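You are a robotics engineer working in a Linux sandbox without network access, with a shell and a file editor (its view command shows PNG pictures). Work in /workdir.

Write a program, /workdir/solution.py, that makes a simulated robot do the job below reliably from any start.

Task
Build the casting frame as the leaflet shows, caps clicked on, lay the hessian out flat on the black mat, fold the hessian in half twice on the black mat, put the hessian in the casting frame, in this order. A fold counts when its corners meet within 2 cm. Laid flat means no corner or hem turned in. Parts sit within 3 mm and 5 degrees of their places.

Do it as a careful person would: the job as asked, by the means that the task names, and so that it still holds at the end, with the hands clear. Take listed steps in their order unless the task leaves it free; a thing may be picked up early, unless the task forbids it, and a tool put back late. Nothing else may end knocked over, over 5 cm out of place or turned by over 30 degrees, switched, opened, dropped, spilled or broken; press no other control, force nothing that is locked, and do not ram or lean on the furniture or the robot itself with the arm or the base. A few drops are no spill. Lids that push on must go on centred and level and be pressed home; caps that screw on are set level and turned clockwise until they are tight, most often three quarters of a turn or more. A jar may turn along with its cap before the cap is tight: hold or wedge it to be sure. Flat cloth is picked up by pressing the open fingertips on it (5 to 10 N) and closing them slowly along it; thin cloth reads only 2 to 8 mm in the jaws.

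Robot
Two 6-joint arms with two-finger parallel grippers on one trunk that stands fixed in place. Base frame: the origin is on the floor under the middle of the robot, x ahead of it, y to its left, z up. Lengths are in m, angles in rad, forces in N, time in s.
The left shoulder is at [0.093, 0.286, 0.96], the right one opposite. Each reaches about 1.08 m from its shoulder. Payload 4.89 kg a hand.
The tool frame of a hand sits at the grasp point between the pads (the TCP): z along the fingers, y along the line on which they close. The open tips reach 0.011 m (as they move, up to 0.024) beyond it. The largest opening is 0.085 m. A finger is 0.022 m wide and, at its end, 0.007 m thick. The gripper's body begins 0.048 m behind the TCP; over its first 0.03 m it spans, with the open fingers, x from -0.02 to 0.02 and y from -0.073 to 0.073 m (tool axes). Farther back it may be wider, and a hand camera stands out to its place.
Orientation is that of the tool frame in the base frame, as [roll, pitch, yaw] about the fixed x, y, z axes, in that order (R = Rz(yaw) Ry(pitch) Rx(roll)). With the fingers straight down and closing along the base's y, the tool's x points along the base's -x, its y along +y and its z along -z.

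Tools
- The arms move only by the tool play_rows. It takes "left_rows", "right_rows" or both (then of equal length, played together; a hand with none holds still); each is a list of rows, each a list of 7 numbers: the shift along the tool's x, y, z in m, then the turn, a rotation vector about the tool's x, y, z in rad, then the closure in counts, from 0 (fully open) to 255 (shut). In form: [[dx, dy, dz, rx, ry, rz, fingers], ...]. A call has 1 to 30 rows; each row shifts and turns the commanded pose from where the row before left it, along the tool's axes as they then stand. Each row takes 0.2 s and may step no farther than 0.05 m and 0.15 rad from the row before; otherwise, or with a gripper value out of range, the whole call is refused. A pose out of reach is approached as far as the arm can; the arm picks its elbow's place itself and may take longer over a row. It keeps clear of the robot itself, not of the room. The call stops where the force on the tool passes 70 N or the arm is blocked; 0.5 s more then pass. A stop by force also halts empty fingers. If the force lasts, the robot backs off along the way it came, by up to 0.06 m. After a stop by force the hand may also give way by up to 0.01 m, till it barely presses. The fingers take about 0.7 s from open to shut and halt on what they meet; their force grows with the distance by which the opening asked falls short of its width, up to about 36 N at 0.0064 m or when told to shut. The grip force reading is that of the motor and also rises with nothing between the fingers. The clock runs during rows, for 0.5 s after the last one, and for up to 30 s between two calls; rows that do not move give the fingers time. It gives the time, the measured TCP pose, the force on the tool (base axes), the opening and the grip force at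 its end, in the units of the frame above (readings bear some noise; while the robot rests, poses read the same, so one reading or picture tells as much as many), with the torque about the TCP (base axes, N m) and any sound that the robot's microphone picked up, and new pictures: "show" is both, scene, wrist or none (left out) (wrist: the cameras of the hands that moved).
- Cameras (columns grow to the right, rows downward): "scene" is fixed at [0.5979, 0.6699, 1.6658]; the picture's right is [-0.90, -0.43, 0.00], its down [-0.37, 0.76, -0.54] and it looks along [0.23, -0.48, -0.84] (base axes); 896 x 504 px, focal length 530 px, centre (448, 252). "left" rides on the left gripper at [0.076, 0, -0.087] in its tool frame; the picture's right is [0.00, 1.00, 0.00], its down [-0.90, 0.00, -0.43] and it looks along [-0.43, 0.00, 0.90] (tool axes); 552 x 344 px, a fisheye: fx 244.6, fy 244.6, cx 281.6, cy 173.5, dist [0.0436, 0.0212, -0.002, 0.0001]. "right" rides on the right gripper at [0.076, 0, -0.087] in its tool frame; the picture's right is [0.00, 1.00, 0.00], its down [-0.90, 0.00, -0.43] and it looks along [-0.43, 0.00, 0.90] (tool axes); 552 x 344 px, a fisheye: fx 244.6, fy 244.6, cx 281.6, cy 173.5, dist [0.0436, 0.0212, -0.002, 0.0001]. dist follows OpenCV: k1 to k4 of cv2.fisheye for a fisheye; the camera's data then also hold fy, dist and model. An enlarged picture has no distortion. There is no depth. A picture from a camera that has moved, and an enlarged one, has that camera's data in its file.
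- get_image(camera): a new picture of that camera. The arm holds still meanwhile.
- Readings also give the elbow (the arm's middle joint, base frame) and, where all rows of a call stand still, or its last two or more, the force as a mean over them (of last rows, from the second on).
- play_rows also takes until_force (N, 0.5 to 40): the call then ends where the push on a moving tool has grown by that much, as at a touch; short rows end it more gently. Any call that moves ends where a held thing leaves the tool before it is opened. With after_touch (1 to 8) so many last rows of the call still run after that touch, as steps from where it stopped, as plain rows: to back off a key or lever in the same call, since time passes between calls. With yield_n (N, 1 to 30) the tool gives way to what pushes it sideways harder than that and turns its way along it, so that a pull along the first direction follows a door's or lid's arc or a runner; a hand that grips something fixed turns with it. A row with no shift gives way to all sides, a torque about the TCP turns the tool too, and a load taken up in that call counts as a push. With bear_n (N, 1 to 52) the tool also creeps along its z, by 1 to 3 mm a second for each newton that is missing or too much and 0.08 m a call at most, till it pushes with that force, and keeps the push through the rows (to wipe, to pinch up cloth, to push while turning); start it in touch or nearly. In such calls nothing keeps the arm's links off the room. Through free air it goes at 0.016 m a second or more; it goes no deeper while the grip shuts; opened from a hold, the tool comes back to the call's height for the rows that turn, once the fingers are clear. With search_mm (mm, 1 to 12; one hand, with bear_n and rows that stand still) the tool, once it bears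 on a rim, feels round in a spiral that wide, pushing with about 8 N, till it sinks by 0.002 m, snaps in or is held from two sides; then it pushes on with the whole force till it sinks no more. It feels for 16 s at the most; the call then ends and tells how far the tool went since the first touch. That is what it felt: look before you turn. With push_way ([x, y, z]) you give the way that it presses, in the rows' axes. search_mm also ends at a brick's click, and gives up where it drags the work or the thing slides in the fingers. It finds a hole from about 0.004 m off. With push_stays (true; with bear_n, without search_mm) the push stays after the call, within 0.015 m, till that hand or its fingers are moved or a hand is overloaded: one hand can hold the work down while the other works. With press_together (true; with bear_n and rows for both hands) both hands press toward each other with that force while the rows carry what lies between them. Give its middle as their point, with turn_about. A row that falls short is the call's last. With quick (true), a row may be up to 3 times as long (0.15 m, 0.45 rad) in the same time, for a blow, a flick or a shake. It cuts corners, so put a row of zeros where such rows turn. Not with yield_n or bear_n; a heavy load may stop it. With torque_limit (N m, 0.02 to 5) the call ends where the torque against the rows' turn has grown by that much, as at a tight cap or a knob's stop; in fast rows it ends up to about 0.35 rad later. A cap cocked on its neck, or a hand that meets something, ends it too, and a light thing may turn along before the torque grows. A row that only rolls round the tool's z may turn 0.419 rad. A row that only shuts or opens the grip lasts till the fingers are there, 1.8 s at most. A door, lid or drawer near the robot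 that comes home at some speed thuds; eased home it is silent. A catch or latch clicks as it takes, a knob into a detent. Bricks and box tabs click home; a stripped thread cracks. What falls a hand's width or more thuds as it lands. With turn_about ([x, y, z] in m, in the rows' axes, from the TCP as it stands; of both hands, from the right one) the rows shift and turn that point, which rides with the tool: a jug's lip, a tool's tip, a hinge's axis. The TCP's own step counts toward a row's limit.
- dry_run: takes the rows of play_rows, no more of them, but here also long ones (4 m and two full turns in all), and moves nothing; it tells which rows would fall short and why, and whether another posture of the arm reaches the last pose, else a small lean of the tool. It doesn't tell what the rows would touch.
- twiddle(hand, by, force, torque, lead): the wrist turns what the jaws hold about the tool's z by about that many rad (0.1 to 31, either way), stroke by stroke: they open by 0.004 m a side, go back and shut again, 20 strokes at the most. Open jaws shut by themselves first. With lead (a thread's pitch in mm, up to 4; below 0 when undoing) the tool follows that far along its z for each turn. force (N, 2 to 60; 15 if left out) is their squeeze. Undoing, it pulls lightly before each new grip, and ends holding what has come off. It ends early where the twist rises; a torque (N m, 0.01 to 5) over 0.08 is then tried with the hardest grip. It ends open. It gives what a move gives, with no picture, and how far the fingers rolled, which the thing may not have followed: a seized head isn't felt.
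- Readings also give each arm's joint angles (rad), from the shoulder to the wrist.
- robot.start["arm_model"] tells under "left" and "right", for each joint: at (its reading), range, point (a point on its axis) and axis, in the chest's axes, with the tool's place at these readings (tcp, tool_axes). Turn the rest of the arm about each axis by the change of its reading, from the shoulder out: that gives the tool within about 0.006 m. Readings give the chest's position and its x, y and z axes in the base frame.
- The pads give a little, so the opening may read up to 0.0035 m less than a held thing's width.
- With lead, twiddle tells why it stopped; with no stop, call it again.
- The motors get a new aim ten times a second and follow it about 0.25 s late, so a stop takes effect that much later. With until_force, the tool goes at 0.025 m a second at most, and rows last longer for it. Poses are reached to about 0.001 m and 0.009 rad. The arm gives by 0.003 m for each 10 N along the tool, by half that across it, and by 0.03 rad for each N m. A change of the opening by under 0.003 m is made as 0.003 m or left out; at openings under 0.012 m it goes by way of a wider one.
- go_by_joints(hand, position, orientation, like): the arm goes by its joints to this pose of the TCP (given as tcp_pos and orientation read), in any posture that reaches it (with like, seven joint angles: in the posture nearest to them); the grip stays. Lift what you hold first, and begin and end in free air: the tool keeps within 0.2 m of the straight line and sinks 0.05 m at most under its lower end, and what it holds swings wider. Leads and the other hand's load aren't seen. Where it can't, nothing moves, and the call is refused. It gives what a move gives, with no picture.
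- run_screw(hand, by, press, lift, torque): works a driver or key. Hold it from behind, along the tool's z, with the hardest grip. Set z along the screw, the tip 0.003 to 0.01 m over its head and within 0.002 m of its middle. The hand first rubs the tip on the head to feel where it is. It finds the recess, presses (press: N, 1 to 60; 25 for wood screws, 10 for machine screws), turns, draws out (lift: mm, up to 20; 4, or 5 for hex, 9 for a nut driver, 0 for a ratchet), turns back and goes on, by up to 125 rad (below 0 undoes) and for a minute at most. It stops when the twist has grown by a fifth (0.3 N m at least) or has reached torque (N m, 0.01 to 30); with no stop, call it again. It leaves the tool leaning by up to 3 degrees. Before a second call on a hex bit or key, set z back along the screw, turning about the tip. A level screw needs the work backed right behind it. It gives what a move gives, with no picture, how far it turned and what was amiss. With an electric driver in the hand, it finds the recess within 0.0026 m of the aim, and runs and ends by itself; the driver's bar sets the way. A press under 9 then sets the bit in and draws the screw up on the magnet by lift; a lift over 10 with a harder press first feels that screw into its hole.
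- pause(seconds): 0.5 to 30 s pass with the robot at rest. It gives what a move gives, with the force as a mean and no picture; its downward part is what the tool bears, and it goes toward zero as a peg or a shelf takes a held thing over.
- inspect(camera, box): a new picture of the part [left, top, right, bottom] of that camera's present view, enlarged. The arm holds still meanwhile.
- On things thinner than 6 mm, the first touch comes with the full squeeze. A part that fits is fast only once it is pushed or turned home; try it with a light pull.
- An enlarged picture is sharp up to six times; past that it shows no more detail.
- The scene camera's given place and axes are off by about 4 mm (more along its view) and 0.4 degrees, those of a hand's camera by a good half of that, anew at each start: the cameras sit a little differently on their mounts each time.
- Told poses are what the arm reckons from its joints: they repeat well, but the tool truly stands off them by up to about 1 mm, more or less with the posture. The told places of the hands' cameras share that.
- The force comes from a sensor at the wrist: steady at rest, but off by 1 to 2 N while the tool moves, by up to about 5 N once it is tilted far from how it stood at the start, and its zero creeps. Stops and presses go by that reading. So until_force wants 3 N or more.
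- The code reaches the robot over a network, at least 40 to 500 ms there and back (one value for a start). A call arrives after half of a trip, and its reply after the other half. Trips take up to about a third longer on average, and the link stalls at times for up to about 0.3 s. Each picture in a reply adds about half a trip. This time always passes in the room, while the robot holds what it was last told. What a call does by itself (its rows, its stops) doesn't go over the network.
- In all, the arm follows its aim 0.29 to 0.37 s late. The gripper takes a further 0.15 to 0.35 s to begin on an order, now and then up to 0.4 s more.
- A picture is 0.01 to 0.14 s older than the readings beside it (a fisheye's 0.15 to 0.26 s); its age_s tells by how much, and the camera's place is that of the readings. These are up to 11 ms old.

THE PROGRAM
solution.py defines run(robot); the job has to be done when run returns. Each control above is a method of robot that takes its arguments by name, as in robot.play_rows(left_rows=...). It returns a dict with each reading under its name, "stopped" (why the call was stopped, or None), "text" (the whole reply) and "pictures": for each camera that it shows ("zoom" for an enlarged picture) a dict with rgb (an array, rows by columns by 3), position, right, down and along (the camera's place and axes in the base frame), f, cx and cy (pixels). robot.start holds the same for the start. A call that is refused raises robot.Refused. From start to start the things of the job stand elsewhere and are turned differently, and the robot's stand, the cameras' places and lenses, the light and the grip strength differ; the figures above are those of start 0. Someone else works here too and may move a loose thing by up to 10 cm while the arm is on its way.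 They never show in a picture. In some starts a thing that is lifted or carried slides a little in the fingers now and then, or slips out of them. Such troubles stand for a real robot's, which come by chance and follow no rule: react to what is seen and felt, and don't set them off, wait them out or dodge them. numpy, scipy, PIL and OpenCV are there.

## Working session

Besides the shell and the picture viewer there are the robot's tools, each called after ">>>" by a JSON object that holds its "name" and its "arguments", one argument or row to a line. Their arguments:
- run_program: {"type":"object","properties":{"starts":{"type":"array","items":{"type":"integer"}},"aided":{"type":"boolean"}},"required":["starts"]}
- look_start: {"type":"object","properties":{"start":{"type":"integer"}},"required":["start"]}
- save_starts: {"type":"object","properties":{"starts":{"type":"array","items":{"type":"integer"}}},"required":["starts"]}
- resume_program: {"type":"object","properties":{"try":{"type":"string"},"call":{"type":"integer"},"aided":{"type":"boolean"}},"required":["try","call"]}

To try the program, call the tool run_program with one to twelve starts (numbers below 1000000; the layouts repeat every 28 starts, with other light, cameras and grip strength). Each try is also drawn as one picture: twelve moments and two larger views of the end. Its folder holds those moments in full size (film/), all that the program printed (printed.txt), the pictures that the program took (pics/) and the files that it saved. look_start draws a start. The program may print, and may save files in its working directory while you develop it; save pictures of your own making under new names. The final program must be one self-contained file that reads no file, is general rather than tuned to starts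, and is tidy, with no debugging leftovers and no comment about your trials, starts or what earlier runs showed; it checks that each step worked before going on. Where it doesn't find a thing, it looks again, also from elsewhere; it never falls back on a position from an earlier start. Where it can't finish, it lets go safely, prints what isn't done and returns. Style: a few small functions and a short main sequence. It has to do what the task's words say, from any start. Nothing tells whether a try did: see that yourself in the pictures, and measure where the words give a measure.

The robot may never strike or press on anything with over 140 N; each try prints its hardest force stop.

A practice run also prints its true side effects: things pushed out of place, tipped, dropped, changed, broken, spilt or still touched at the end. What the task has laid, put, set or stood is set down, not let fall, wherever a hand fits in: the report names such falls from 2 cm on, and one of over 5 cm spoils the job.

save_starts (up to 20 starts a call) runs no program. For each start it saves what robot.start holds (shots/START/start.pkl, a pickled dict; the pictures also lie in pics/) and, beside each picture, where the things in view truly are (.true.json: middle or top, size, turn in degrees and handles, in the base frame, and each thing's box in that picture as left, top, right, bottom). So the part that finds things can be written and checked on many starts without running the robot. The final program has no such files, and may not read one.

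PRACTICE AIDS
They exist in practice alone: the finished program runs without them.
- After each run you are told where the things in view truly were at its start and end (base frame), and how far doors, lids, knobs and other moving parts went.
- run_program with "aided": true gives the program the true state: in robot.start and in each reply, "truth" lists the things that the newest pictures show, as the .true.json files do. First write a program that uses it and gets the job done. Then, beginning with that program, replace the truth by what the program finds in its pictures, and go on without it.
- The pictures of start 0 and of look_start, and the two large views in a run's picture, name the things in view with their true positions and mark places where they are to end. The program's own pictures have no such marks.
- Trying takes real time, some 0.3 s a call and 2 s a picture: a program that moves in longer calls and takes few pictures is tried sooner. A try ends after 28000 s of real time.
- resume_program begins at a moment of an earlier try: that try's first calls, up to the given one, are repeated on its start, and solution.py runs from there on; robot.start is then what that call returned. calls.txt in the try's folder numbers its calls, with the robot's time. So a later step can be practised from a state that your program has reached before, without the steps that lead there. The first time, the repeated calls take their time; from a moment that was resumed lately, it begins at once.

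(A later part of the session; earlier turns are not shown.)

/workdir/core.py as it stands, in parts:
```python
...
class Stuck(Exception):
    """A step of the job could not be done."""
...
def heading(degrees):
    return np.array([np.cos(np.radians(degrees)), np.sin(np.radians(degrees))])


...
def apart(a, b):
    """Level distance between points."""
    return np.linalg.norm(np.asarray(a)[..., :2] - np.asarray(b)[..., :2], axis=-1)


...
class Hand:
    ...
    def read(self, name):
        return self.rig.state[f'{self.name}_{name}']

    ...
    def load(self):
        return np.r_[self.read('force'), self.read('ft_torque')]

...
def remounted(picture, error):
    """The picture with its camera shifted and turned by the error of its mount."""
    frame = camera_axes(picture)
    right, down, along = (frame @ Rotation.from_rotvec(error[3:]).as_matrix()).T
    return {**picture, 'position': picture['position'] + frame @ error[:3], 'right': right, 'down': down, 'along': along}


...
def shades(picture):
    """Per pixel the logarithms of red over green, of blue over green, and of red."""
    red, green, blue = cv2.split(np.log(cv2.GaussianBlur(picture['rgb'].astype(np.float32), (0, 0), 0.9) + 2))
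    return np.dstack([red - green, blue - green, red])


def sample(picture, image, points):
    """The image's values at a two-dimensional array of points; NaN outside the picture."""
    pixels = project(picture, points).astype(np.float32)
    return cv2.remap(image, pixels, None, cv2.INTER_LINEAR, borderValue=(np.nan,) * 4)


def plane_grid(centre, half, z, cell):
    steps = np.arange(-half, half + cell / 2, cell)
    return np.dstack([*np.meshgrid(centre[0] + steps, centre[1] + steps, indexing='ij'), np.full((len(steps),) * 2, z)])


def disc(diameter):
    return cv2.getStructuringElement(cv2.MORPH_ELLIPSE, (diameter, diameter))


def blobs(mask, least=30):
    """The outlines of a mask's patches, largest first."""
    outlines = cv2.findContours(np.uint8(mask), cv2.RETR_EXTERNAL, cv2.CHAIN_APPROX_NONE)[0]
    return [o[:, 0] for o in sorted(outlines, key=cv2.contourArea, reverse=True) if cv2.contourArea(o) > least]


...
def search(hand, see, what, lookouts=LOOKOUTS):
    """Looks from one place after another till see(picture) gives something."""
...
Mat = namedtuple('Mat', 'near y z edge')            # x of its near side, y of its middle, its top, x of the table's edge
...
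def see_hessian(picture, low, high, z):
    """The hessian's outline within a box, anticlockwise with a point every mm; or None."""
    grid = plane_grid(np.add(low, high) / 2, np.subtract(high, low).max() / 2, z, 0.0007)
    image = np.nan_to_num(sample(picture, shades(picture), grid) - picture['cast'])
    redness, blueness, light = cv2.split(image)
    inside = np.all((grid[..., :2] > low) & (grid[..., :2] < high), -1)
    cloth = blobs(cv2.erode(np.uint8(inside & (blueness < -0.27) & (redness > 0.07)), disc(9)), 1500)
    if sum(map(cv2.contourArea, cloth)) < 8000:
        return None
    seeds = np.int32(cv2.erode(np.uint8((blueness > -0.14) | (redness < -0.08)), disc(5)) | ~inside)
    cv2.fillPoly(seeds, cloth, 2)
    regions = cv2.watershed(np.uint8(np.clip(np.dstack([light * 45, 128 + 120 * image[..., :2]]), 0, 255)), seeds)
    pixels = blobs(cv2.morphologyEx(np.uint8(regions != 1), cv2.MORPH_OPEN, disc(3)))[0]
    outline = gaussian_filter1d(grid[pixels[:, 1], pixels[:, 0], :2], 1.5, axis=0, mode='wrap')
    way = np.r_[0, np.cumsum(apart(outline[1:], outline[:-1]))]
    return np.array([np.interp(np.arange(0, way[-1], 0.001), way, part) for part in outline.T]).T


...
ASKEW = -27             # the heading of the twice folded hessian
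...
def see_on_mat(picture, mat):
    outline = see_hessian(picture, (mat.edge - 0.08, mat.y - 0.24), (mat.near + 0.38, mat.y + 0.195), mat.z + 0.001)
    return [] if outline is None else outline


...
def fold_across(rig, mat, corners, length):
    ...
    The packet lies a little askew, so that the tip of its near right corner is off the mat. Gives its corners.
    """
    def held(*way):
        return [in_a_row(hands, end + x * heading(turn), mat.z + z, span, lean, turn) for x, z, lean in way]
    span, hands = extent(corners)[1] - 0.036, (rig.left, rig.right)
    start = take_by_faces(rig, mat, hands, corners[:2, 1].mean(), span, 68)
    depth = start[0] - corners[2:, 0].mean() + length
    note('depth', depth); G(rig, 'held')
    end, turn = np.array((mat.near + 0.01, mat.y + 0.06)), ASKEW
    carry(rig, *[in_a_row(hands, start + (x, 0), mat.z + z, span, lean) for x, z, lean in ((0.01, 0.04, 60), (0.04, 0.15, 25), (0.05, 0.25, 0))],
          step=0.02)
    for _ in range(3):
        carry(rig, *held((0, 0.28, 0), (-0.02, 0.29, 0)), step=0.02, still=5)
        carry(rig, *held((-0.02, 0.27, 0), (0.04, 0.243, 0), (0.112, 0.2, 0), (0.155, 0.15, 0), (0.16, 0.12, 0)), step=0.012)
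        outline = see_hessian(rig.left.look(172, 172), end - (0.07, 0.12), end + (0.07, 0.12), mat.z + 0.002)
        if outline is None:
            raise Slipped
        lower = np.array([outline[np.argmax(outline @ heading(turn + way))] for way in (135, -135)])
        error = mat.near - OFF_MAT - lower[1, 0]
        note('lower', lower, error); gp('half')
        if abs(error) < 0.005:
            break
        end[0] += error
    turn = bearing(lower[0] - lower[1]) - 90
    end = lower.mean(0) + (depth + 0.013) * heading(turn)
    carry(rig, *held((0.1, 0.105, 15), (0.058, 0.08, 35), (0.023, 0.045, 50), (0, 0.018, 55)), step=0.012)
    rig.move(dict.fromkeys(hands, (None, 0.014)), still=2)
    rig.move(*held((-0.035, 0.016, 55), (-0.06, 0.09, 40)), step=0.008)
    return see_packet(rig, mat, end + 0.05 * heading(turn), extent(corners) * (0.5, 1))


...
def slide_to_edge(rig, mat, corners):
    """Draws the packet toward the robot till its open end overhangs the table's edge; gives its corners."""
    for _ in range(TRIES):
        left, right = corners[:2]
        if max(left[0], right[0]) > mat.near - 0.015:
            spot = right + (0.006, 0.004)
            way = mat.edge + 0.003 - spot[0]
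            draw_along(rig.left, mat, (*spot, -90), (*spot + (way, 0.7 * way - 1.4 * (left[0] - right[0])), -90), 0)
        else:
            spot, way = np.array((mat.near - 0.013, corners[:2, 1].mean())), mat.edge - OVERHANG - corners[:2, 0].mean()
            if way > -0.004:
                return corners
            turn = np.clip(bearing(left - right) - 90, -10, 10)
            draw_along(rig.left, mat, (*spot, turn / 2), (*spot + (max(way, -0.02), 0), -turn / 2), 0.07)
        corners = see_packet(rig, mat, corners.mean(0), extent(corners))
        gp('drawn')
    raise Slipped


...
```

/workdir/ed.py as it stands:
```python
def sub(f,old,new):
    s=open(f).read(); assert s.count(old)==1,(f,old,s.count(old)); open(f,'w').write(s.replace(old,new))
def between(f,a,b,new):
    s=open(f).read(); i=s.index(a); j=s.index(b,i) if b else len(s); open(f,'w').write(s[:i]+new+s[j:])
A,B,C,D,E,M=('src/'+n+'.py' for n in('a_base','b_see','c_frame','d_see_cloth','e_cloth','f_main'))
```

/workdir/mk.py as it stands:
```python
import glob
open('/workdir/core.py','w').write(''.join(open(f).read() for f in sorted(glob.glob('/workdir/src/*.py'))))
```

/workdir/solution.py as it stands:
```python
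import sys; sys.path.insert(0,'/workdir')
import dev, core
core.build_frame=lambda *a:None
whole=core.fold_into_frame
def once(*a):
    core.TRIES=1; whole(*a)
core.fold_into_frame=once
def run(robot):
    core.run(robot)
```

```bash
cd /workdir && for s in 113 114 117 118; do echo == $s; sed -n '/GAPS fold1/,$p' runs/140_start$s/log.txt | cut -c1-260; done
```

```text
== 113
[85 p15 290s] GAPS fold1 01:1 23:3 c [[847, 21, 744], [847, 20, 743], [574, 29, 729], [572, 28, 732]] 0.5200 0.7500
[89 p15 307s] faces L[0.5592 0.0175 0.7524][-98.1  66.6 -15.4] F[-0.1, -1.1, 2.1] T[0.22, 0.18, 0.08] w=0.0024 R[ 0.5594 -0.087   0.7513][97.9 66.8 15.2] F[-2.7, 0.0, -1.3] T[0.1, -0.31, -0.05] w=0.0024
[89 p15 307s] depth 0.0109
[90 p16 308s] GAPS held 01:2 23:3 c [[845, 22, 744], [846, 20, 743], [570, 28, 748], [567, 29, 750]] 0.5200 0.7500
[94 p17 347s] lower [[ 0.6484  0.0908] [ 0.6039 -0.021 ]] -0.0104
[94 p17 347s] GAPS half 01:8 23:1 c [[657, 93, 745], [649, 92, 744], [806, 27, 875], [806, 26, 876]] 0.3300 0.8810
[97 p18 374s] lower [[ 0.64    0.0915] [ 0.5939 -0.0246]] -0.0004
[97 p18 374s] GAPS half 01:4 23:1 c [[641, 93, 744], [637, 92, 744], [796, 28, 875], [796, 27, 876]] 0.3300 0.8800
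[105 p19 412s] survey [0.6815 0.0055] [([[0.641, 0.093, 0.743], [0.636, 0.092, 0.744], [0.648, 0.089, 0.746], [0.648, 0.089, 0.748]], 0.28, 0.76)]
[105 p19 412s] oblong [[ 0.6347  0.0946] [ 0.5877 -0.0256] [ 0.7191 -0.0821] [ 0.7751  0.0441]] [0.1461 0.1335] 0.9963 0.0041 0.0067
[105 p19 412s] GAPS fold2 01:5 02:8 03:9 12:12 13:13 23:2 c [[641, 93, 743], [636, 92, 744], [648, 89, 746], [648, 89, 748]] 0.2800 0.7600
[108 p19 423s] pressing L[ 0.594  -0.0219  0.7662][-90.    0.2  -0.1] F[-3.6, 0.3, 4.8] T[0.09, -0.35, 0.0] w=0.0
[109 p19 434s] drawn L[ 0.5922 -0.0878  0.7655][-90.  -0.  -0.] F[-1.2, 1.9, 5.0] T[0.04, -0.22, -0.01] w=0.0
[113 p20 440s] survey [ 0.661  -0.0235] [([[0.592, 0.038, 0.741], [0.587, 0.034, 0.742], [0.599, 0.037, 0.744], [0.598, 0.036, 0.746]], 0.28, 0.761)]
[113 p20 440s] oblong [[ 0.5848  0.0367] [ 0.5957 -0.0926] [ 0.7366 -0.0879] [ 0.7341  0.0475]] [0.1453 0.1326] 0.9972 0.0034 0.0010
[113 p20 440s] GAPS drawn 01:6 02:7 03:8 12:12 13:11 23:2 c [[592, 38, 741], [587, 34, 742], [599, 37, 744], [598, 36, 746]] 0.2800 0.7610
[113 p20 440s] SLIPPED Traceback (most recent call last):  File "/workdir/core.py", line 1431, in fold_into_frame    return put_in_frame(rig, mat, slide_to_edge(rig, mat, packet), frame)                                  ~~~~~~~~~~~~~^^^^^^^^^^^^^^^^^^  File "/
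== 114
[84 p15 299s] GAPS fold1 01:2 23:5 c [[845, 24, 745], [845, 23, 743], [573, 29, 729], [569, 30, 733]] 0.5300 0.7510
[88 p15 317s] faces L[0.5602 0.0234 0.7525][-97.9  66.9 -15.7] F[1.7, 2.3, 0.6] T[-0.35, 0.17, -0.3] w=0.0026 R[ 0.5599 -0.0814  0.7533][98.1 67.2 15.5] F[2.5, -0.8, 2.1] T[-0.03, 0.31, 0.15] w=0.0023
[88 p15 317s] depth 0.0124
[89 p16 318s] GAPS held 01:2 23:5 c [[845, 24, 745], [845, 23, 743], [573, 29, 747], [568, 29, 750]] 0.5300 0.7520
[93 p17 365s] lower [[ 0.6532  0.0958] [ 0.5993 -0.0195]] -0.0061
[93 p17 365s] GAPS half 01:9 23:3 c [[653, 94, 745], [645, 89, 745], [804, 27, 873], [804, 26, 876]] 0.3300 0.8810
[96 p18 394s] lower [[0.6475 0.095 ] [0.5774 0.0095]] 0.0158
[96 p18 394s] GAPS half 01:9 23:3 c [[647, 94, 744], [639, 89, 746], [797, 26, 873], [797, 25, 876]] 0.3300 0.8810
[99 p19 426s] lower [[ 0.6632  0.0956] [ 0.6049 -0.0174]] -0.0117
[99 p19 426s] GAPS half 01:9 23:3 c [[662, 94, 744], [654, 89, 746], [813, 27, 873], [813, 26, 876]] 0.3300 0.8800
[107 p20 471s] survey [0.7002 0.008 ] [([[0.662, 0.094, 0.743], [0.654, 0.089, 0.745], [0.656, 0.087, 0.746], [0.66, 0.089, 0.75]], 0.28, 0.761)]
[107 p20 471s] oblong [[ 0.6562  0.0998] [ 0.6061 -0.0251] [ 0.7386 -0.0806] [ 0.7921  0.0397]] [0.1461 0.1331] 0.9993 0.0074 0.0072
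[107 p20 471s] GAPS fold2 01:9 02:9 03:8 12:3 13:7 23:6 c [[662, 94, 743], [654, 89, 745], [656, 87, 746], [660, 89, 750]] 0.2800 0.7610
[110 p20 482s] pressing L[ 0.6126 -0.0215  0.7681][-90.    0.1   0. ] F[-1.6, 0.5, 4.9] T[0.05, -0.12, 0.02] w=0.0
[111 p20 498s] drawn L[ 0.5928 -0.1042  0.766 ][-90.    0.1   0.1] F[0.6, 1.4, 5.6] T[0.05, -0.06, 0.0] w=0.0
[115 p21 505s] survey [ 0.6618 -0.0074] [([[0.657, 0.09, 0.743], [0.649, 0.085, 0.746], [0.575, 0.016, 0.738], [0.575, 0.012, 0.741]], 0.34, 0.766)]
[115 p21 505s] oblong [[ 0.6182  0.0369] [ 0.5453 -0.13  ] [ 0.7372 -0.0709] [ 0.748   0.1301]] [0.1803 0.1917] 0.9230 0.0670 0.0472
[115 p21 505s] SLIPPED le "/workdir/core.py", line 1431, in fold_into_frame    return put_in_frame(rig, mat, slide_to_edge(rig, mat, packet), frame)                                  ~~~~~~~~~~~~~^^^^^^^^^^^^^^^^^^  File "/workdir/core.py", line 1366, in slide_
== 117
[84 p15 306s] GAPS fold1 01:1 23:10 c [[845, 23, 744], [846, 22, 743], [576, 27, 728], [569, 26, 736]] 0.5200 0.7510
[88 p15 324s] faces L[0.5608 0.0192 0.7519][-98.1  67.  -15.3] F[1.2, 0.2, -3.1] T[-0.01, -0.27, 0.08] w=0.0024 R[ 0.5609 -0.086   0.7513][98.1 66.5 15.2] F[0.3, -1.4, -0.6] T[0.17, 0.04, 0.19] w=0.0024
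[88 p15 324s] depth 0.0119
[89 p16 325s] GAPS held 01:1 23:5 c [[845, 23, 744], [846, 22, 743], [572, 28, 747], [568, 26, 750]] 0.5200 0.7510
[93 p17 365s] lower [[ 0.6572  0.0952] [ 0.6001 -0.0115]] -0.0060
[93 p17 365s] GAPS half 01:14 23:3 c [[670, 99, 745], [656, 96, 743], [805, 26, 874], [805, 24, 877]] 0.3300 0.8770
[96 p18 396s] lower [[0.6497 0.0992] [0.5609 0.0104]] 0.0332
[96 p18 396s] GAPS half 01:8 23:2 c [[657, 102, 745], [649, 100, 744], [799, 26, 875], [799, 24, 877]] 0.3300 0.8770
[99 p19 427s] lower [[ 0.6844  0.0996] [ 0.626  -0.0088]] -0.0319
[99 p19 427s] GAPS half 01:8 23:3 c [[692, 102, 745], [684, 100, 744], [833, 27, 874], [833, 25, 877]] 0.3400 0.8770
[107 p20 468s] survey [0.724  0.0118] [([[0.692, 0.102, 0.743], [0.684, 0.1, 0.743], [0.691, 0.095, 0.746], [0.688, 0.092, 0.749]], 0.29, 0.758)]
[107 p20 468s] oblong [[ 0.6838  0.1037] [ 0.627  -0.0166] [ 0.754  -0.0784] [ 0.8193  0.0399]] [0.1455 0.1341] 0.9995 0.0064 0.0062
[107 p20 468s] GAPS fold2 01:8 02:7 03:12 12:9 13:10 23:5 c [[692, 102, 743], [684, 100, 743], [691, 95, 746], [688, 92, 749]] 0.2900 0.7580
[110 p20 478s] pressing L[ 0.6332 -0.0124  0.7686][-89.9  -0.1   0.1] F[-1.6, -0.2, 5.1] T[0.14, -0.05, -0.01] w=0.0
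[111 p20 488s] drawn L[ 0.5945 -0.1193  0.7636][-89.8  -0.1   0.1] F[1.5, 4.3, 6.6] T[-0.03, -0.04, -0.01] w=0.0
[115 p21 494s] survey [0.7242 0.0116] [([[0.692, 0.102, 0.743], [0.684, 0.1, 0.743], [0.689, 0.094, 0.746], [0.682, 0.089, 0.748]], 0.29, 0.76)]
[115 p21 494s] oblong [[ 0.6848  0.1046] [ 0.6248 -0.0204] [ 0.7544 -0.0793] [ 0.8181  0.0374]] [0.1458 0.1358] 0.9980 0.0089 0.0017
[115 p21 494s] GAPS drawn 01:8 02:9 03:17 12:8 13:12 23:8 c [[692, 102, 743], [684, 100, 743], [689, 94, 746], [682, 89, 748]] 0.2900 0.7600
[115 p21 494s] SLIPPED Traceback (most recent call last):  File "/workdir/core.py", line 1431, in fold_into_frame    return put_in_frame(rig, mat, slide_to_edge(rig, mat, packet), frame)                                  ~~~~~~~~~~~~~^^^^^^^^^^^^^^^^^^  File "/
== 118
[84 p15 284s] GAPS fold1 01:2 23:5 c [[846, 24, 745], [844, 24, 743], [573, 26, 731], [570, 28, 735]] 0.5200 0.7490
[88 p15 302s] faces L[0.5609 0.0188 0.7531][-98.1  67.1 -15.3] F[0.1, -1.7, -1.2] T[0.1, -0.14, 0.17] w=0.0028 R[ 0.5609 -0.0846  0.7525][98.2 66.9 15.4] F[-3.7, 1.3, 1.0] T[-0.05, -0.14, -0.24] w=0.0025
[88 p15 302s] depth 0.0135
[89 p16 304s] GAPS held 01:2 23:5 c [[846, 24, 745], [844, 24, 743], [571, 26, 749], [567, 27, 752]] 0.5100 0.7520
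[93 p17 345s] lower [[ 0.6583  0.0917] [ 0.6025 -0.0192]] -0.0082
[93 p17 345s] GAPS half 01:6 23:2 c [[663, 94, 743], [657, 92, 743], [805, 26, 876], [806, 25, 878]] 0.3200 0.8810
[96 p18 375s] lower [[ 0.6528  0.0957] [ 0.5933 -0.0167]] 0.0010
[96 p18 375s] GAPS half 01:5 23:2 c [[651, 97, 743], [646, 94, 743], [796, 27, 876], [797, 26, 878]] 0.3300 0.8800
[104 p19 414s] survey [0.6878 0.0079] [([[0.65, 0.097, 0.743], [0.646, 0.094, 0.743], [0.651, 0.089, 0.75], [0.652, 0.09, 0.751]], 0.28, 0.757)]
[104 p19 414s] oblong [[ 0.6456  0.0987] [ 0.5916 -0.0249] [ 0.7218 -0.0811] [ 0.7798  0.0386]] [0.1444 0.1339] 0.9979 0.0067 0.0064
[104 p19 414s] GAPS fold2 01:5 02:10 03:10 12:9 13:10 23:1 c [[650, 97, 743], [646, 94, 743], [651, 89, 750], [652, 90, 751]] 0.2800 0.7570
[107 p19 424s] pressing L[ 0.5982 -0.0209  0.7667][-90.2   0.1   0.2] F[-1.2, 0.8, 6.4] T[0.06, 0.02, 0.0] w=0.0
[108 p19 438s] drawn L[ 0.5948 -0.0982  0.7654][-90.1   0.2  -0.2] F[0.0, 2.2, 6.5] T[0.06, -0.01, 0.0] w=0.0
[114 p21 447s] survey [ 0.6611 -0.0303] [([[0.588, 0.031, 0.741], [0.585, 0.026, 0.741], [0.592, 0.024, 0.748], [0.592, 0.025, 0.749]], 0.28, 0.757)]
[114 p21 447s] oblong [[ 0.5822  0.031 ] [ 0.5998 -0.1037] [ 0.7392 -0.0882] [ 0.7294  0.0442]] [0.144  0.1343] 0.9959 0.0063 0.0004
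[114 p21 447s] GAPS drawn 01:5 02:10 03:10 12:10 13:10 23:1 c [[588, 31, 741], [585, 26, 741], [592, 24, 748], [592, 25, 749]] 0.2800 0.7570
[114 p21 447s] SLIPPED Traceback (most recent call last):  File "/workdir/core.py", line 1431, in fold_into_frame    return put_in_frame(rig, mat, slide_to_edge(rig, mat, packet), frame)                                  ~~~~~~~~~~~~~^^^^^^^^^^^^^^^^^^  File "/
```

```bash
cd /workdir && for d in runs/140_*; do echo == $d; grep -E 'GAPS (fold2|drawn)' $d/log.txt | cut -d' ' -f2,5-12 ; done
```

```text
== runs/140_start113
p19 fold2 01:5 02:8 03:9 12:12 13:13 23:2 c
p20 drawn 01:6 02:7 03:8 12:12 13:11 23:2 c
== runs/140_start114
p20 fold2 01:9 02:9 03:8 12:3 13:7 23:6 c
== runs/140_start115
p19 fold2 01:5 02:7 03:9 12:12 13:13 23:2 c
p21 drawn 01:6 02:6 03:7 12:11 13:10 23:3 c
== runs/140_start117
p20 fold2 01:8 02:7 03:12 12:9 13:10 23:5 c
p21 drawn 01:8 02:9 03:17 12:8 13:12 23:8 c
== runs/140_start118
p19 fold2 01:5 02:10 03:10 12:9 13:10 23:1 c
p21 drawn 01:5 02:10 03:10 12:10 13:10 23:1 c
== runs/140_start119
p20 fold2 01:3 02:7 03:9 12:8 13:9 23:2 c
p22 drawn 01:3 02:6 03:9 12:7 13:9 23:3 c
== runs/140_start120
p21 fold2 01:3 02:7 03:8 12:10 13:10 23:2 c
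p23 drawn 01:3 02:6 03:8 12:8 13:9 23:2 c
== runs/140_start121
p18 fold2 01:8 02:8 03:10 12:3 13:5 23:2 c
p20 drawn 01:8 02:11 03:13 12:4 13:7 23:3 c
== runs/140_start122
p19 fold2 01:6 02:10 03:10 12:15 13:13 23:4 c
p21 drawn 01:5 02:10 03:11 12:14 13:13 23:5 c
== runs/140_start123
p21 fold2 01:6 02:9 03:10 12:11 13:12 23:3 c
p23 drawn 01:5 02:9 03:8 12:10 13:9 23:3 c
```

```bash
cd /workdir && cat sm.py && python3 sm.py 3 520 140_114:17 140_114:18 140_114:19 140_117:17 140_117:18 140_117:19
```

```text
import sys,pickle,cv2,numpy as np,glob
# sm.py cols width run:pic ...
cols,w=int(sys.argv[1]),int(sys.argv[2]); ims=[]
for a in sys.argv[3:]:
    r,n=a.split(':'); d=glob.glob(f'runs/{r}*')[0] if '_' not in r else glob.glob('runs/'+r.replace('_','_start'))[0]
    p=pickle.load(open(f'{d}/p{int(n):03d}.pkl','rb')); im=p['rgb'][...,::-1]; im=cv2.resize(im,(w,w)) if im.shape[0]==im.shape[1] else cv2.resize(im,(w,int(w*im.shape[0]/im.shape[1])))
    im=np.pad(im,((0,w-im.shape[0]),(0,0),(0,0))).copy(); cv2.putText(im,a,(4,14),0,0.5,(0,255,255),1); ims.append(im)
while len(ims)%cols: ims.append(ims[0]*0)
cv2.imwrite('v/a.jpg',np.vstack([np.hstack(ims[i:i+cols]) for i in range(0,len(ims),cols)]),[1,88])
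```

View /workdir/v/a.jpg

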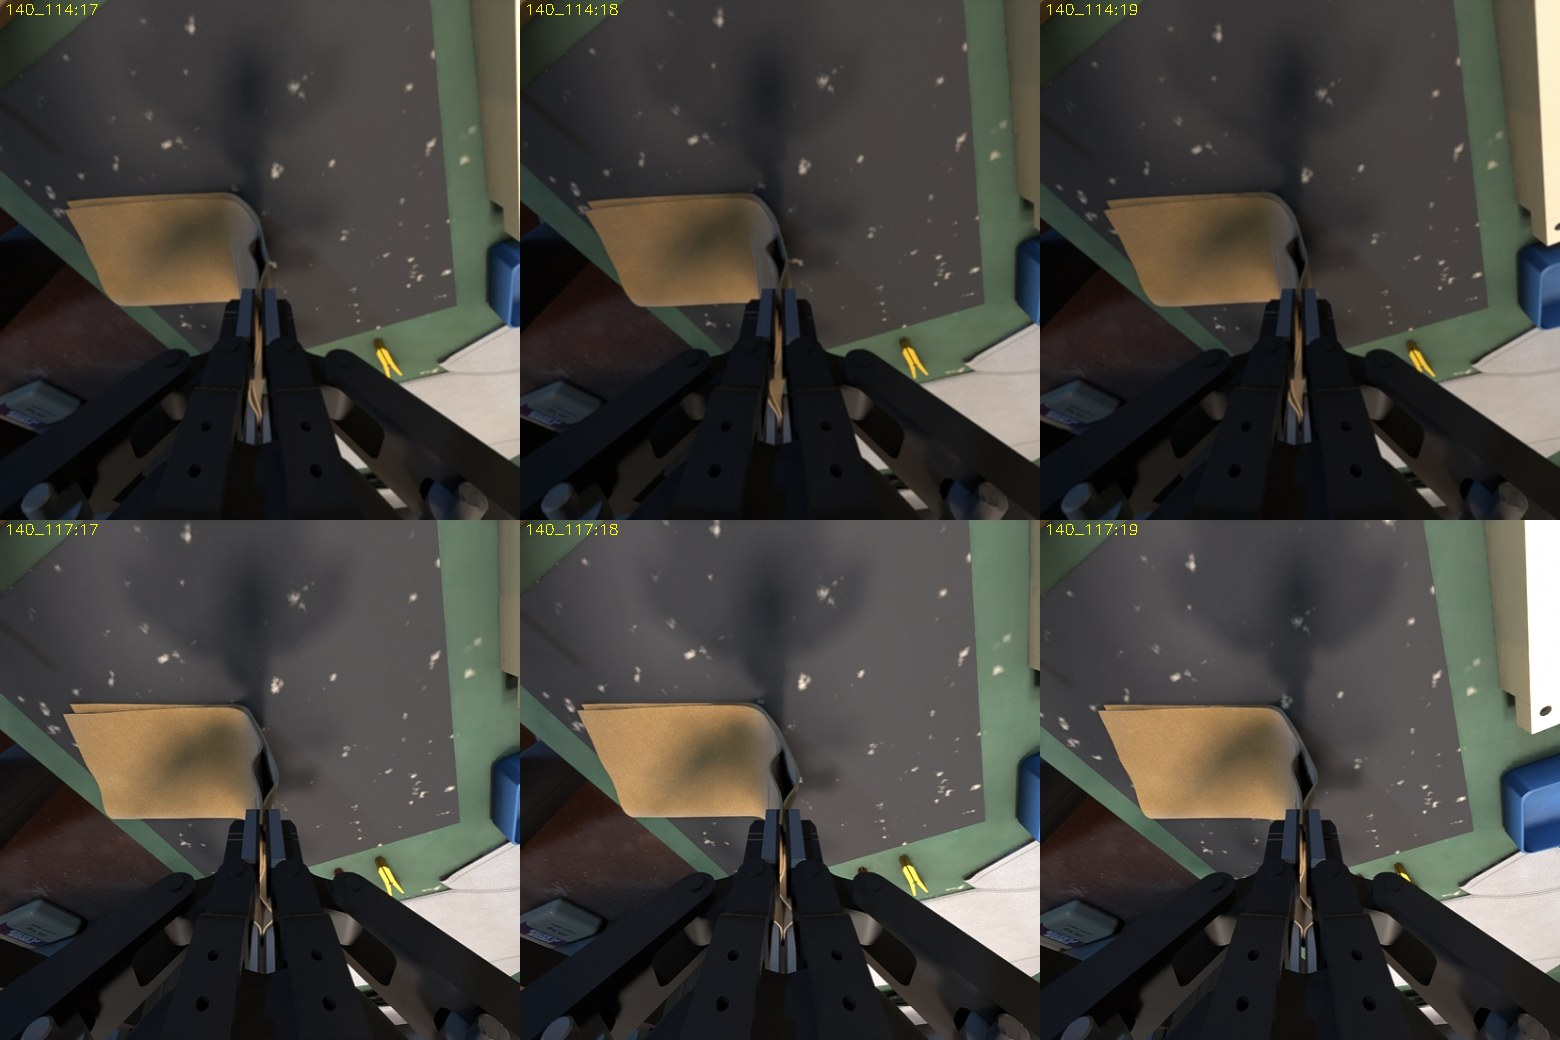

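```bash
cd /workdir && cat > t_floor.py <<'E'
import sys,glob,pickle,numpy as np,cv2
sys.path.insert(0,'/workdir')
import core; from core import *
np.set_printoptions(precision=2,suppress=True,linewidth=200)
for d in sorted(glob.glob('runs/140_*')+glob.glob('runs/126_*')):
    log=open(d+'/log.txt').read()
    import re
    m=re.search(r'p(\d+) \d+s\] (lower|GAPS fold1)',log)
    if not m: continue
    p=pickle.load(open(f'{d}/p{int(m[1]):03d}.pkl','rb')); p=remounted(p,p['err'])|{'cast':p['cast']}
    g=plane_grid((0.54,-0.05),0.03,0.742,0.001); im=sample(p,shades(p),g)-p['cast']
    f=im.reshape(-1,3); f=f[np.isfinite(f[:,0])]
    g=plane_grid((0.70,-0.04),0.03,0.742,0.001); c=(sample(p,shades(p),g)-p['cast']).reshape(-1,3)
    print(d[5:], 'floor',np.percentile(f,[5,50,95],axis=0).T.ravel(),'cloth',np.percentile(c,[5,50,95],axis=0).T.ravel())
E
python3 t_floor.py; grep -h ' lower' runs/140_*/log.txt | cut -d' ' -f2,4-
```

```text
126_start133 floor [ 0.21  0.26  0.29 -0.33 -0.17 -0.12  4.11  4.28  4.58] cloth [ 0.23  0.24  0.25 -0.54 -0.52 -0.5   4.99  5.03  5.07]
126_start135 floor [ 0.24  0.28  0.31 -0.3  -0.18 -0.15  3.99  4.14  4.37] cloth [ 0.24  0.25  0.25 -0.53 -0.52 -0.5   4.82  4.88  4.92]
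126_start136 floor [ 0.2   0.25  0.28 -0.27 -0.16 -0.12  4.27  4.43  4.62] cloth [ 0.22  0.23  0.24 -0.51 -0.5  -0.49  5.19  5.23  5.26]
126_start137 floor [ 0.23  0.28  0.3  -0.24 -0.18 -0.15  4.17  4.29  4.42] cloth [ 0.23  0.24  0.24 -0.52 -0.51 -0.5   5.11  5.16  5.19]
126_start139 floor [ 0.21  0.26  0.29 -0.21 -0.17 -0.12  4.61  4.77  4.87] cloth [ 0.19  0.2   0.2  -0.51 -0.5  -0.48  5.48  5.52  5.53]
126_start140 floor [ 0.21  0.29  0.32 -0.38 -0.21 -0.17  4.46  4.7   5.09] cloth [ 0.2   0.2   0.21 -0.49 -0.47 -0.46  5.39  5.43  5.45]
126_start142 floor [ 0.23  0.28  0.31 -0.24 -0.2  -0.16  4.32  4.5   4.63] cloth [ 0.22  0.23  0.23 -0.5  -0.49 -0.48  5.26  5.29  5.32]
126_start143 floor [ 0.22  0.27  0.3  -0.22 -0.17 -0.11  4.33  4.55  4.66] cloth [ 0.21  0.22  0.22 -0.51 -0.49 -0.47  5.26  5.3   5.32]
140_start113 floor [ 0.22  0.27  0.3  -0.38 -0.19 -0.15  4.16  4.29  4.73] cloth [ 0.23  0.23  0.24 -0.53 -0.52 -0.5   5.1   5.15  5.18]
140_start114 floor [ 0.22  0.27  0.3  -0.35 -0.19 -0.15  4.2   4.36  4.74] cloth [ 0.23  0.23  0.24 -0.52 -0.52 -0.51  5.19  5.24  5.27]
140_start115 floor [ 0.18  0.25  0.27 -0.29 -0.13 -0.08  4.2   4.45  4.67] cloth [ 0.23  0.24  0.24 -0.52 -0.51 -0.5   5.21  5.26  5.28]
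140_start117 floor [ 0.21  0.28  0.31 -0.36 -0.21 -0.18  4.49  4.63  5.  ] cloth [ 0.21  0.22  0.22 -0.49 -0.48 -0.48  5.38  5.43  5.45]
140_start118 floor [ 0.21  0.26  0.29 -0.24 -0.17 -0.13  4.33  4.51  4.67] cloth [ 0.22  0.22  0.23 -0.52 -0.51 -0.5   5.23  5.27  5.3 ]
140_start119 floor [ 0.23  0.3   0.32 -0.36 -0.22 -0.19  4.17  4.3   4.56] cloth [ 0.22  0.23  0.23 -0.52 -0.51 -0.5   5.02  5.05  5.07]
140_start120 floor [ 0.21  0.27  0.31 -0.36 -0.18 -0.12  4.15  4.38  4.75] cloth [ 0.22  0.23  0.24 -0.53 -0.51 -0.49  5.11  5.14  5.17]
140_start121 floor [ 0.2   0.26  0.29 -0.35 -0.17 -0.12  4.11  4.3   4.77] cloth [ 0.23  0.24  0.25 -0.53 -0.51 -0.48  5.05  5.09  5.12]
140_start122 floor [ 0.2   0.26  0.3  -0.31 -0.16 -0.12  4.47  4.61  5.  ] cloth [ 0.22  0.22  0.23 -0.52 -0.52 -0.51  5.46  5.51  5.53]
140_start123 floor [ 0.23  0.29  0.32 -0.33 -0.21 -0.17  4.01  4.19  4.5 ] cloth [ 0.23  0.24  0.25 -0.53 -0.52 -0.5   4.92  4.97  5.  ]
p17 lower [[ 0.6484  0.0908] [ 0.6039 -0.021 ]] -0.0104
p18 lower [[ 0.64    0.0915] [ 0.5939 -0.0246]] -0.0004
p17 lower [[ 0.6532  0.0958] [ 0.5993 -0.0195]] -0.0061
p18 lower [[0.6475 0.095 ] [0.5774 0.0095]] 0.0158
p19 lower [[ 0.6632  0.0956] [ 0.6049 -0.0174]] -0.0117
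p17 lower [[ 0.6489  0.0928] [ 0.6002 -0.0049]] -0.0068
p18 lower [[ 0.6398  0.0936] [ 0.5926 -0.0071]] 0.0008
p17 lower [[ 0.6572  0.0952] [ 0.6001 -0.0115]] -0.0060
p18 lower [[0.6497 0.0992] [0.5609 0.0104]] 0.0332
p19 lower [[ 0.6844  0.0996] [ 0.626  -0.0088]] -0.0319
p17 lower [[ 0.6583  0.0917] [ 0.6025 -0.0192]] -0.0082
p18 lower [[ 0.6528  0.0957] [ 0.5933 -0.0167]] 0.0010
p17 lower [[ 0.6529  0.0928] [ 0.6044 -0.0202]] -0.0110
p18 lower [[0.6408 0.0892] [0.556  0.0056]] 0.0374
p19 lower [[ 0.68    0.092 ] [ 0.6268 -0.0209]] -0.0334
p18 lower [[ 0.65    0.1004] [ 0.6025 -0.0084]] -0.0096
p19 lower [[0.6421 0.1034] [0.5814 0.0141]] 0.0115
p20 lower [[ 0.6506  0.1025] [ 0.6037 -0.0091]] -0.0108
p17 lower [[ 0.65    0.0974] [ 0.595  -0.0134]] -0.0018
p17 lower [[ 0.661   0.0946] [ 0.5982 -0.0164]] -0.0055
p18 lower [[ 0.6528  0.1011] [ 0.5967 -0.0129]] -0.0040
p19 lower [[ 0.6577  0.0942] [ 0.6033 -0.0166]] -0.0093
p20 lower [[ 0.6497  0.093 ] [ 0.5972 -0.0188]] -0.0033
```

```bash
cd /workdir && cat > t_floor.py <<'E'
import sys,glob,pickle,numpy as np,cv2,re
sys.path.insert(0,'/workdir')
import core; from core import *
np.set_printoptions(precision=2,suppress=True,linewidth=200)
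for d in sorted(glob.glob('runs/140_*')):
    log=open(d+'/log.txt').read()
    m=re.search(r'p(\d+) \d+s\] (lower)',log)
    p=pickle.load(open(f'{d}/p{int(m[1]):03d}.pkl','rb')); p=remounted(p,p['err'])|{'cast':p['cast']}
    g=plane_grid((0.565,0.0),0.015,0.742,0.001); im=sample(p,shades(p),g)-p['cast']
    f=im.reshape(-1,3); f=f[np.isfinite(f[:,0])]; f=np.c_[f,f[:,0]+f[:,1]]
    g=plane_grid((0.68,0.02),0.025,0.742,0.001); c=(sample(p,shades(p),g)-p['cast']).reshape(-1,3); c=np.c_[c,c[:,0]+c[:,1]]
    print(d[5:], 'floor',np.percentile(f,[5,95],axis=0).T.ravel(),'cloth',np.percentile(c,[5,95],axis=0).T.ravel())
E
python3 t_floor.py
```

```text
140_start113 floor [ 0.2   0.55 -0.34  0.02  3.33  3.82  0.14  0.33] cloth [ 0.12  0.21 -0.42 -0.33  4.43  4.85 -0.23 -0.18]
140_start114 floor [ 0.2   0.51 -0.28  0.01  3.5   3.9   0.2   0.27] cloth [ 0.12  0.2  -0.4  -0.34  4.48  4.86 -0.22 -0.18]
140_start115 floor [ 0.08  0.46 -0.18  0.11  3.31  3.8   0.17  0.29] cloth [ 0.07  0.22 -0.42 -0.25  4.41  5.05 -0.2  -0.16]
140_start117 floor [ 0.21  0.55 -0.39 -0.06  3.63  4.09  0.14  0.21] cloth [ 0.14  0.21 -0.43 -0.36  4.7   5.19 -0.22 -0.19]
140_start118 floor [ 0.14  0.55 -0.26  0.06  3.38  3.89  0.18  0.33] cloth [ 0.08  0.21 -0.43 -0.29  4.44  5.08 -0.22 -0.18]
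140_start119 floor [ 0.26  0.61 -0.56 -0.1   3.42  3.87  0.02  0.18] cloth [ 0.11  0.23 -0.44 -0.34  4.27  4.89 -0.23 -0.19]
140_start120 floor [ 0.17  0.47 -0.3   0.04  3.57  3.94  0.14  0.28] cloth [ 0.07  0.22 -0.42 -0.26  4.38  5.06 -0.22 -0.16]
140_start121 floor [ 0.2   0.56 -0.37  0.01  3.42  3.83  0.16  0.26] cloth [ 0.06  0.2  -0.41 -0.28  4.21  4.78 -0.24 -0.19]
140_start122 floor [ 0.13  0.47 -0.2   0.08  3.44  3.92  0.2   0.31] cloth [ 0.11  0.2  -0.39 -0.3   4.62  5.01 -0.2  -0.17]
140_start123 floor [ 0.27  0.65 -0.41 -0.04  3.32  3.77  0.16  0.31] cloth [ 0.12  0.23 -0.44 -0.35  4.24  4.85 -0.25 -0.18]
```

```bash
cd /workdir && cp core.py core_old.py && cat > e_tmp.py <<'E'
from ed import *
sub(D,"""    cloth = blobs(cv2.erode(np.uint8(inside & (blueness < -0.27) & (redness > 0.07)), disc(9)), 1500)
""","""    cloth = blobs(cv2.erode(np.uint8(inside & (blueness < -0.27) & (redness > 0.07) & (redness + blueness < -0.08)), disc(9)), 1500)
""")
sub(D,"np.uint8((blueness > -0.14) | (redness < -0.08))","np.uint8((blueness > -0.14) | (redness < -0.08) | (redness + blueness > 0.06))")
sub(E,"np.array((mat.near + 0.01, mat.y + 0.06)), ASKEW","np.array((mat.near + 0.003, mat.y + 0.06)), ASKEW")
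E
python3 e_tmp.py && python3 mk.py && cat > t_reg.py <<'E'
import sys,glob,pickle,numpy as np,cv2,re
sys.path.insert(0,'/workdir')
import core, core_old; from core import *
np.set_printoptions(precision=4,suppress=True,linewidth=200)
for d in sorted(glob.glob('runs/140_*')+glob.glob('runs/126_*')):
    log=open(d+'/log.txt').read(); mat=Mat(*pickle.load(open(d+'/state.pk','rb'))[1]); out=[]
    for m in re.finditer(r'p(\d+) \d+s\] (survey|lower)',log):
        p=pickle.load(open(f'{d}/p{int(m[1]):03d}.pkl','rb')); p=remounted(p,p['err'])|{'cast':p['cast']}
        if m[2]=='lower':
            e=np.array((0.632,0.045)); a,b=(c.see_hessian(p,e-(.07,.12),e+(.07,.12),mat.z+.002) for c in (core,core_old))
            out.append('L'+str(a[np.argmax(a@heading(-162))]))
        else: a,b=(c.see_on_mat(p,mat) for c in (core,core_old))
        if len(a) and len(b):
            D=apart(a[:,None],b); h=max(D.min(0).max(),D.min(1).max())
            if h>0.002: out.append(f'{m[1]}:{h*1000:.0f}')
        elif len(a) or len(b): out.append(f'{m[1]}:none')
    print(d[5:],*out)
E
python3 t_reg.py
cat > drv_cloth1.py <<'E'
import sys; sys.path.insert(0,'/workdir')
import dev, core
core.build_frame=lambda *a:None
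def stop(*a): raise core.Stuck('dev: one attempt')
core.fetch_back=stop
def run(robot):
    core.run(robot)
E
cat > drv_once.py <<'E'
import sys; sys.path.insert(0,'/workdir')
import dev, core
def stop(*a): raise core.Stuck('dev: one attempt')
core.fetch_back=stop
def run(robot):
    core.run(robot)
E
```

```text
126_start133
126_start134
126_start135
126_start136
126_start137
126_start138
126_start139 39:8
126_start140
126_start141
126_start142
126_start143
126_start144
140_start113 L[ 0.6039 -0.0214] L[ 0.5929 -0.0245] 18:15
140_start114 L[ 0.5997 -0.019 ] L[ 0.5919 -0.0182] 18:23 L[ 0.6045 -0.014 ]
140_start115 L[ 0.6013 -0.0092] L[ 0.5919 -0.0028]
140_start117 L[ 0.5998 -0.0106] L[ 0.5957 -0.0099] 18:3 L[ 0.6258 -0.0064]
140_start118 L[ 0.6016 -0.0172] L[ 0.5928 -0.0155]
140_start119 L[ 0.6043 -0.019 ] L[ 0.5936 -0.0245] 18:44 L[ 0.6272 -0.0211]
140_start120 L[ 0.6027 -0.0057] L[ 0.5936 -0.0077] 19:16 L[ 0.6037 -0.0098]
140_start121 15:2 L[ 0.5952 -0.0137]
140_start122 9:2 L[ 0.5985 -0.0169] L[ 0.5961 -0.012 ]
140_start123 L[ 0.6029 -0.0176] L[ 0.5972 -0.019 ]
```

```bash
cd /workdir && cat > t_off.py <<'E'
import sys,glob,re,ast,numpy as np
# upper corners' mean against the lower ones', along and across the packet
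for d in sorted(glob.glob(f'runs/{sys.argv[1]}_*'),key=lambda d:int(d.split('start')[1])):
    out=[]; turn=0
    for l in open(d+'/log.txt'):
        if ' oblong ' in l:
            v=[float(x) for x in re.findall(r'-?\d+\.\d*',l.split('oblong')[1])[:8]]; q=np.array(v).reshape(4,2); a=q[2:].mean(0)-q[:2].mean(0); turn=np.arctan2(a[1],a[0])
        if ' lower ' in l: out.append('e%d'%(1000*float(l.split()[-1])))
        if 'SLIPPED' in l: out.append('SLIP')
        m=re.search(r'GAPS (fold2|drawn|frame|gripped)(.*) c (\[\[.*\]\])',l)
        if not m: continue
        c=np.array(ast.literal_eval(m[3])); R=np.array([[np.cos(turn),np.sin(turn)],[-np.sin(turn),np.cos(turn)]])
        o=R@(c[2:].mean(0)-c[:2].mean(0))[:2]
        out.append(f'{m[1][:3]}({o[0]:.0f},{o[1]:.0f})g{max(np.linalg.norm(c[:,None]-c,axis=-1).ravel()):.0f}'+(f' t{np.degrees(turn):.0f} x{q[0,0]*1000:.0f},{q[1,0]*1000:.0f}' if m[1] in('fold2','drawn') else ''))
    print(d.split('start')[1],*out)
E
python3 t_off.py 140; python3 sm.py 3 520 140_115:17 140_115:19 140_115:21 140_120:18 140_120:21 140_120:23
```

```text
113 e-10 e0 fol(10,0)g13 t-21 x635,588 dra(9,0)g13 t3 x585,596 SLIP
114 e-6 e15 e-11 fol(1,-3)g10 t-23 x656,606 SLIP
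115 e-6 e0 fol(9,5)g14 t-23 x636,589 dra(7,2)g11 t0 x585,593 SLIP
117 e-6 e33 e-31 fol(5,-6)g12 t-26 x684,627 dra(2,-10)g17 t-26 x685,625 SLIP
118 e-8 e1 fol(6,-4)g11 t-24 x646,592 dra(5,-5)g11 t6 x582,600 SLIP
119 e-11 e37 e-33 fol(8,-1)g10 t-23 x676,622 dra(6,-3)g9 t2 x592,594 SLIP
120 e-9 e11 e-10 fol(7,3)g10 t-24 x650,597 dra(7,1)g10 t7 x576,595 SLIP
121 e-1 fol(-2,-5)g10 t-25 x652,596 dra(-3,-8)g14 t5 x582,598 SLIP
122 e-5 e-4 fol(11,-1)g15 t-25 x646,590 dra(10,-1)g15 t4 x584,595 SLIP
123 SLIP e-9 e-3 fol(7,-2)g12 t-24 x647,592 dra(6,-3)g11 t6 x580,595 SLIP
```

View /workdir/v/a.jpg

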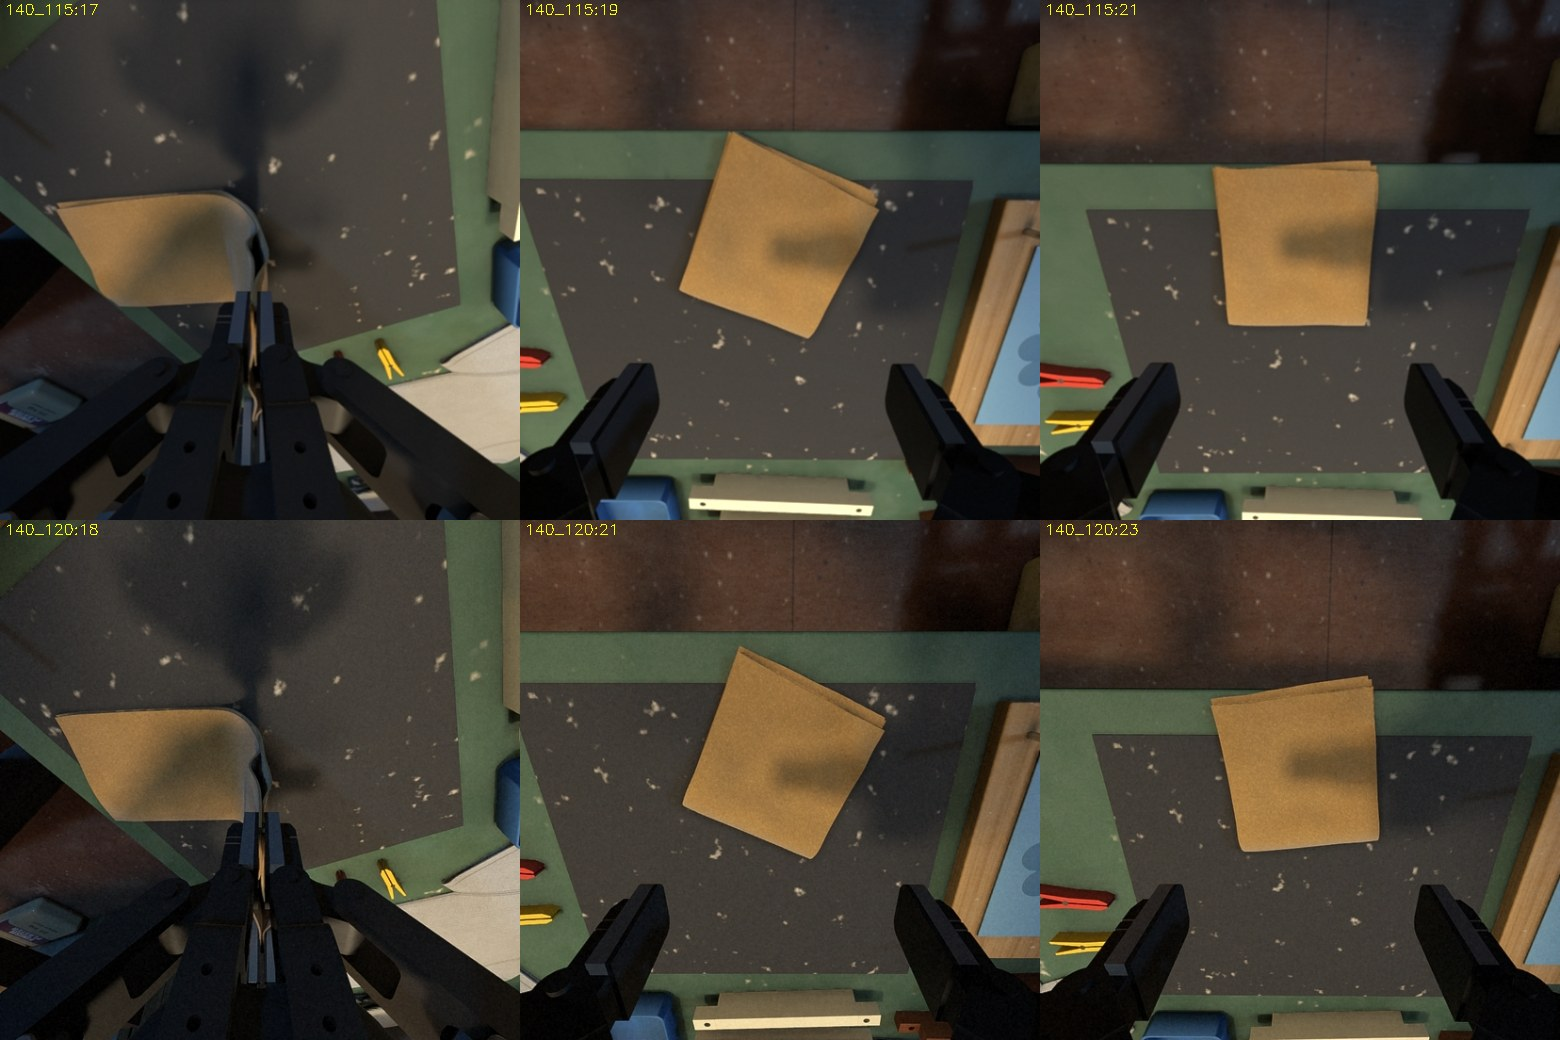

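```bash
cd /workdir && cat > e_tmp.py <<'E'
from ed import *
sub(E,"(depth + 0.013)","(depth + 0.008)")
sub(E,"0.7 * way - 1.4 * (left[0] - right[0])","0.7 * way - 1.25 * (left[0] - right[0])")
E
python3 e_tmp.py && python3 mk.py && cp drv_cloth1.py solution.py
```

```text
(no output)
```

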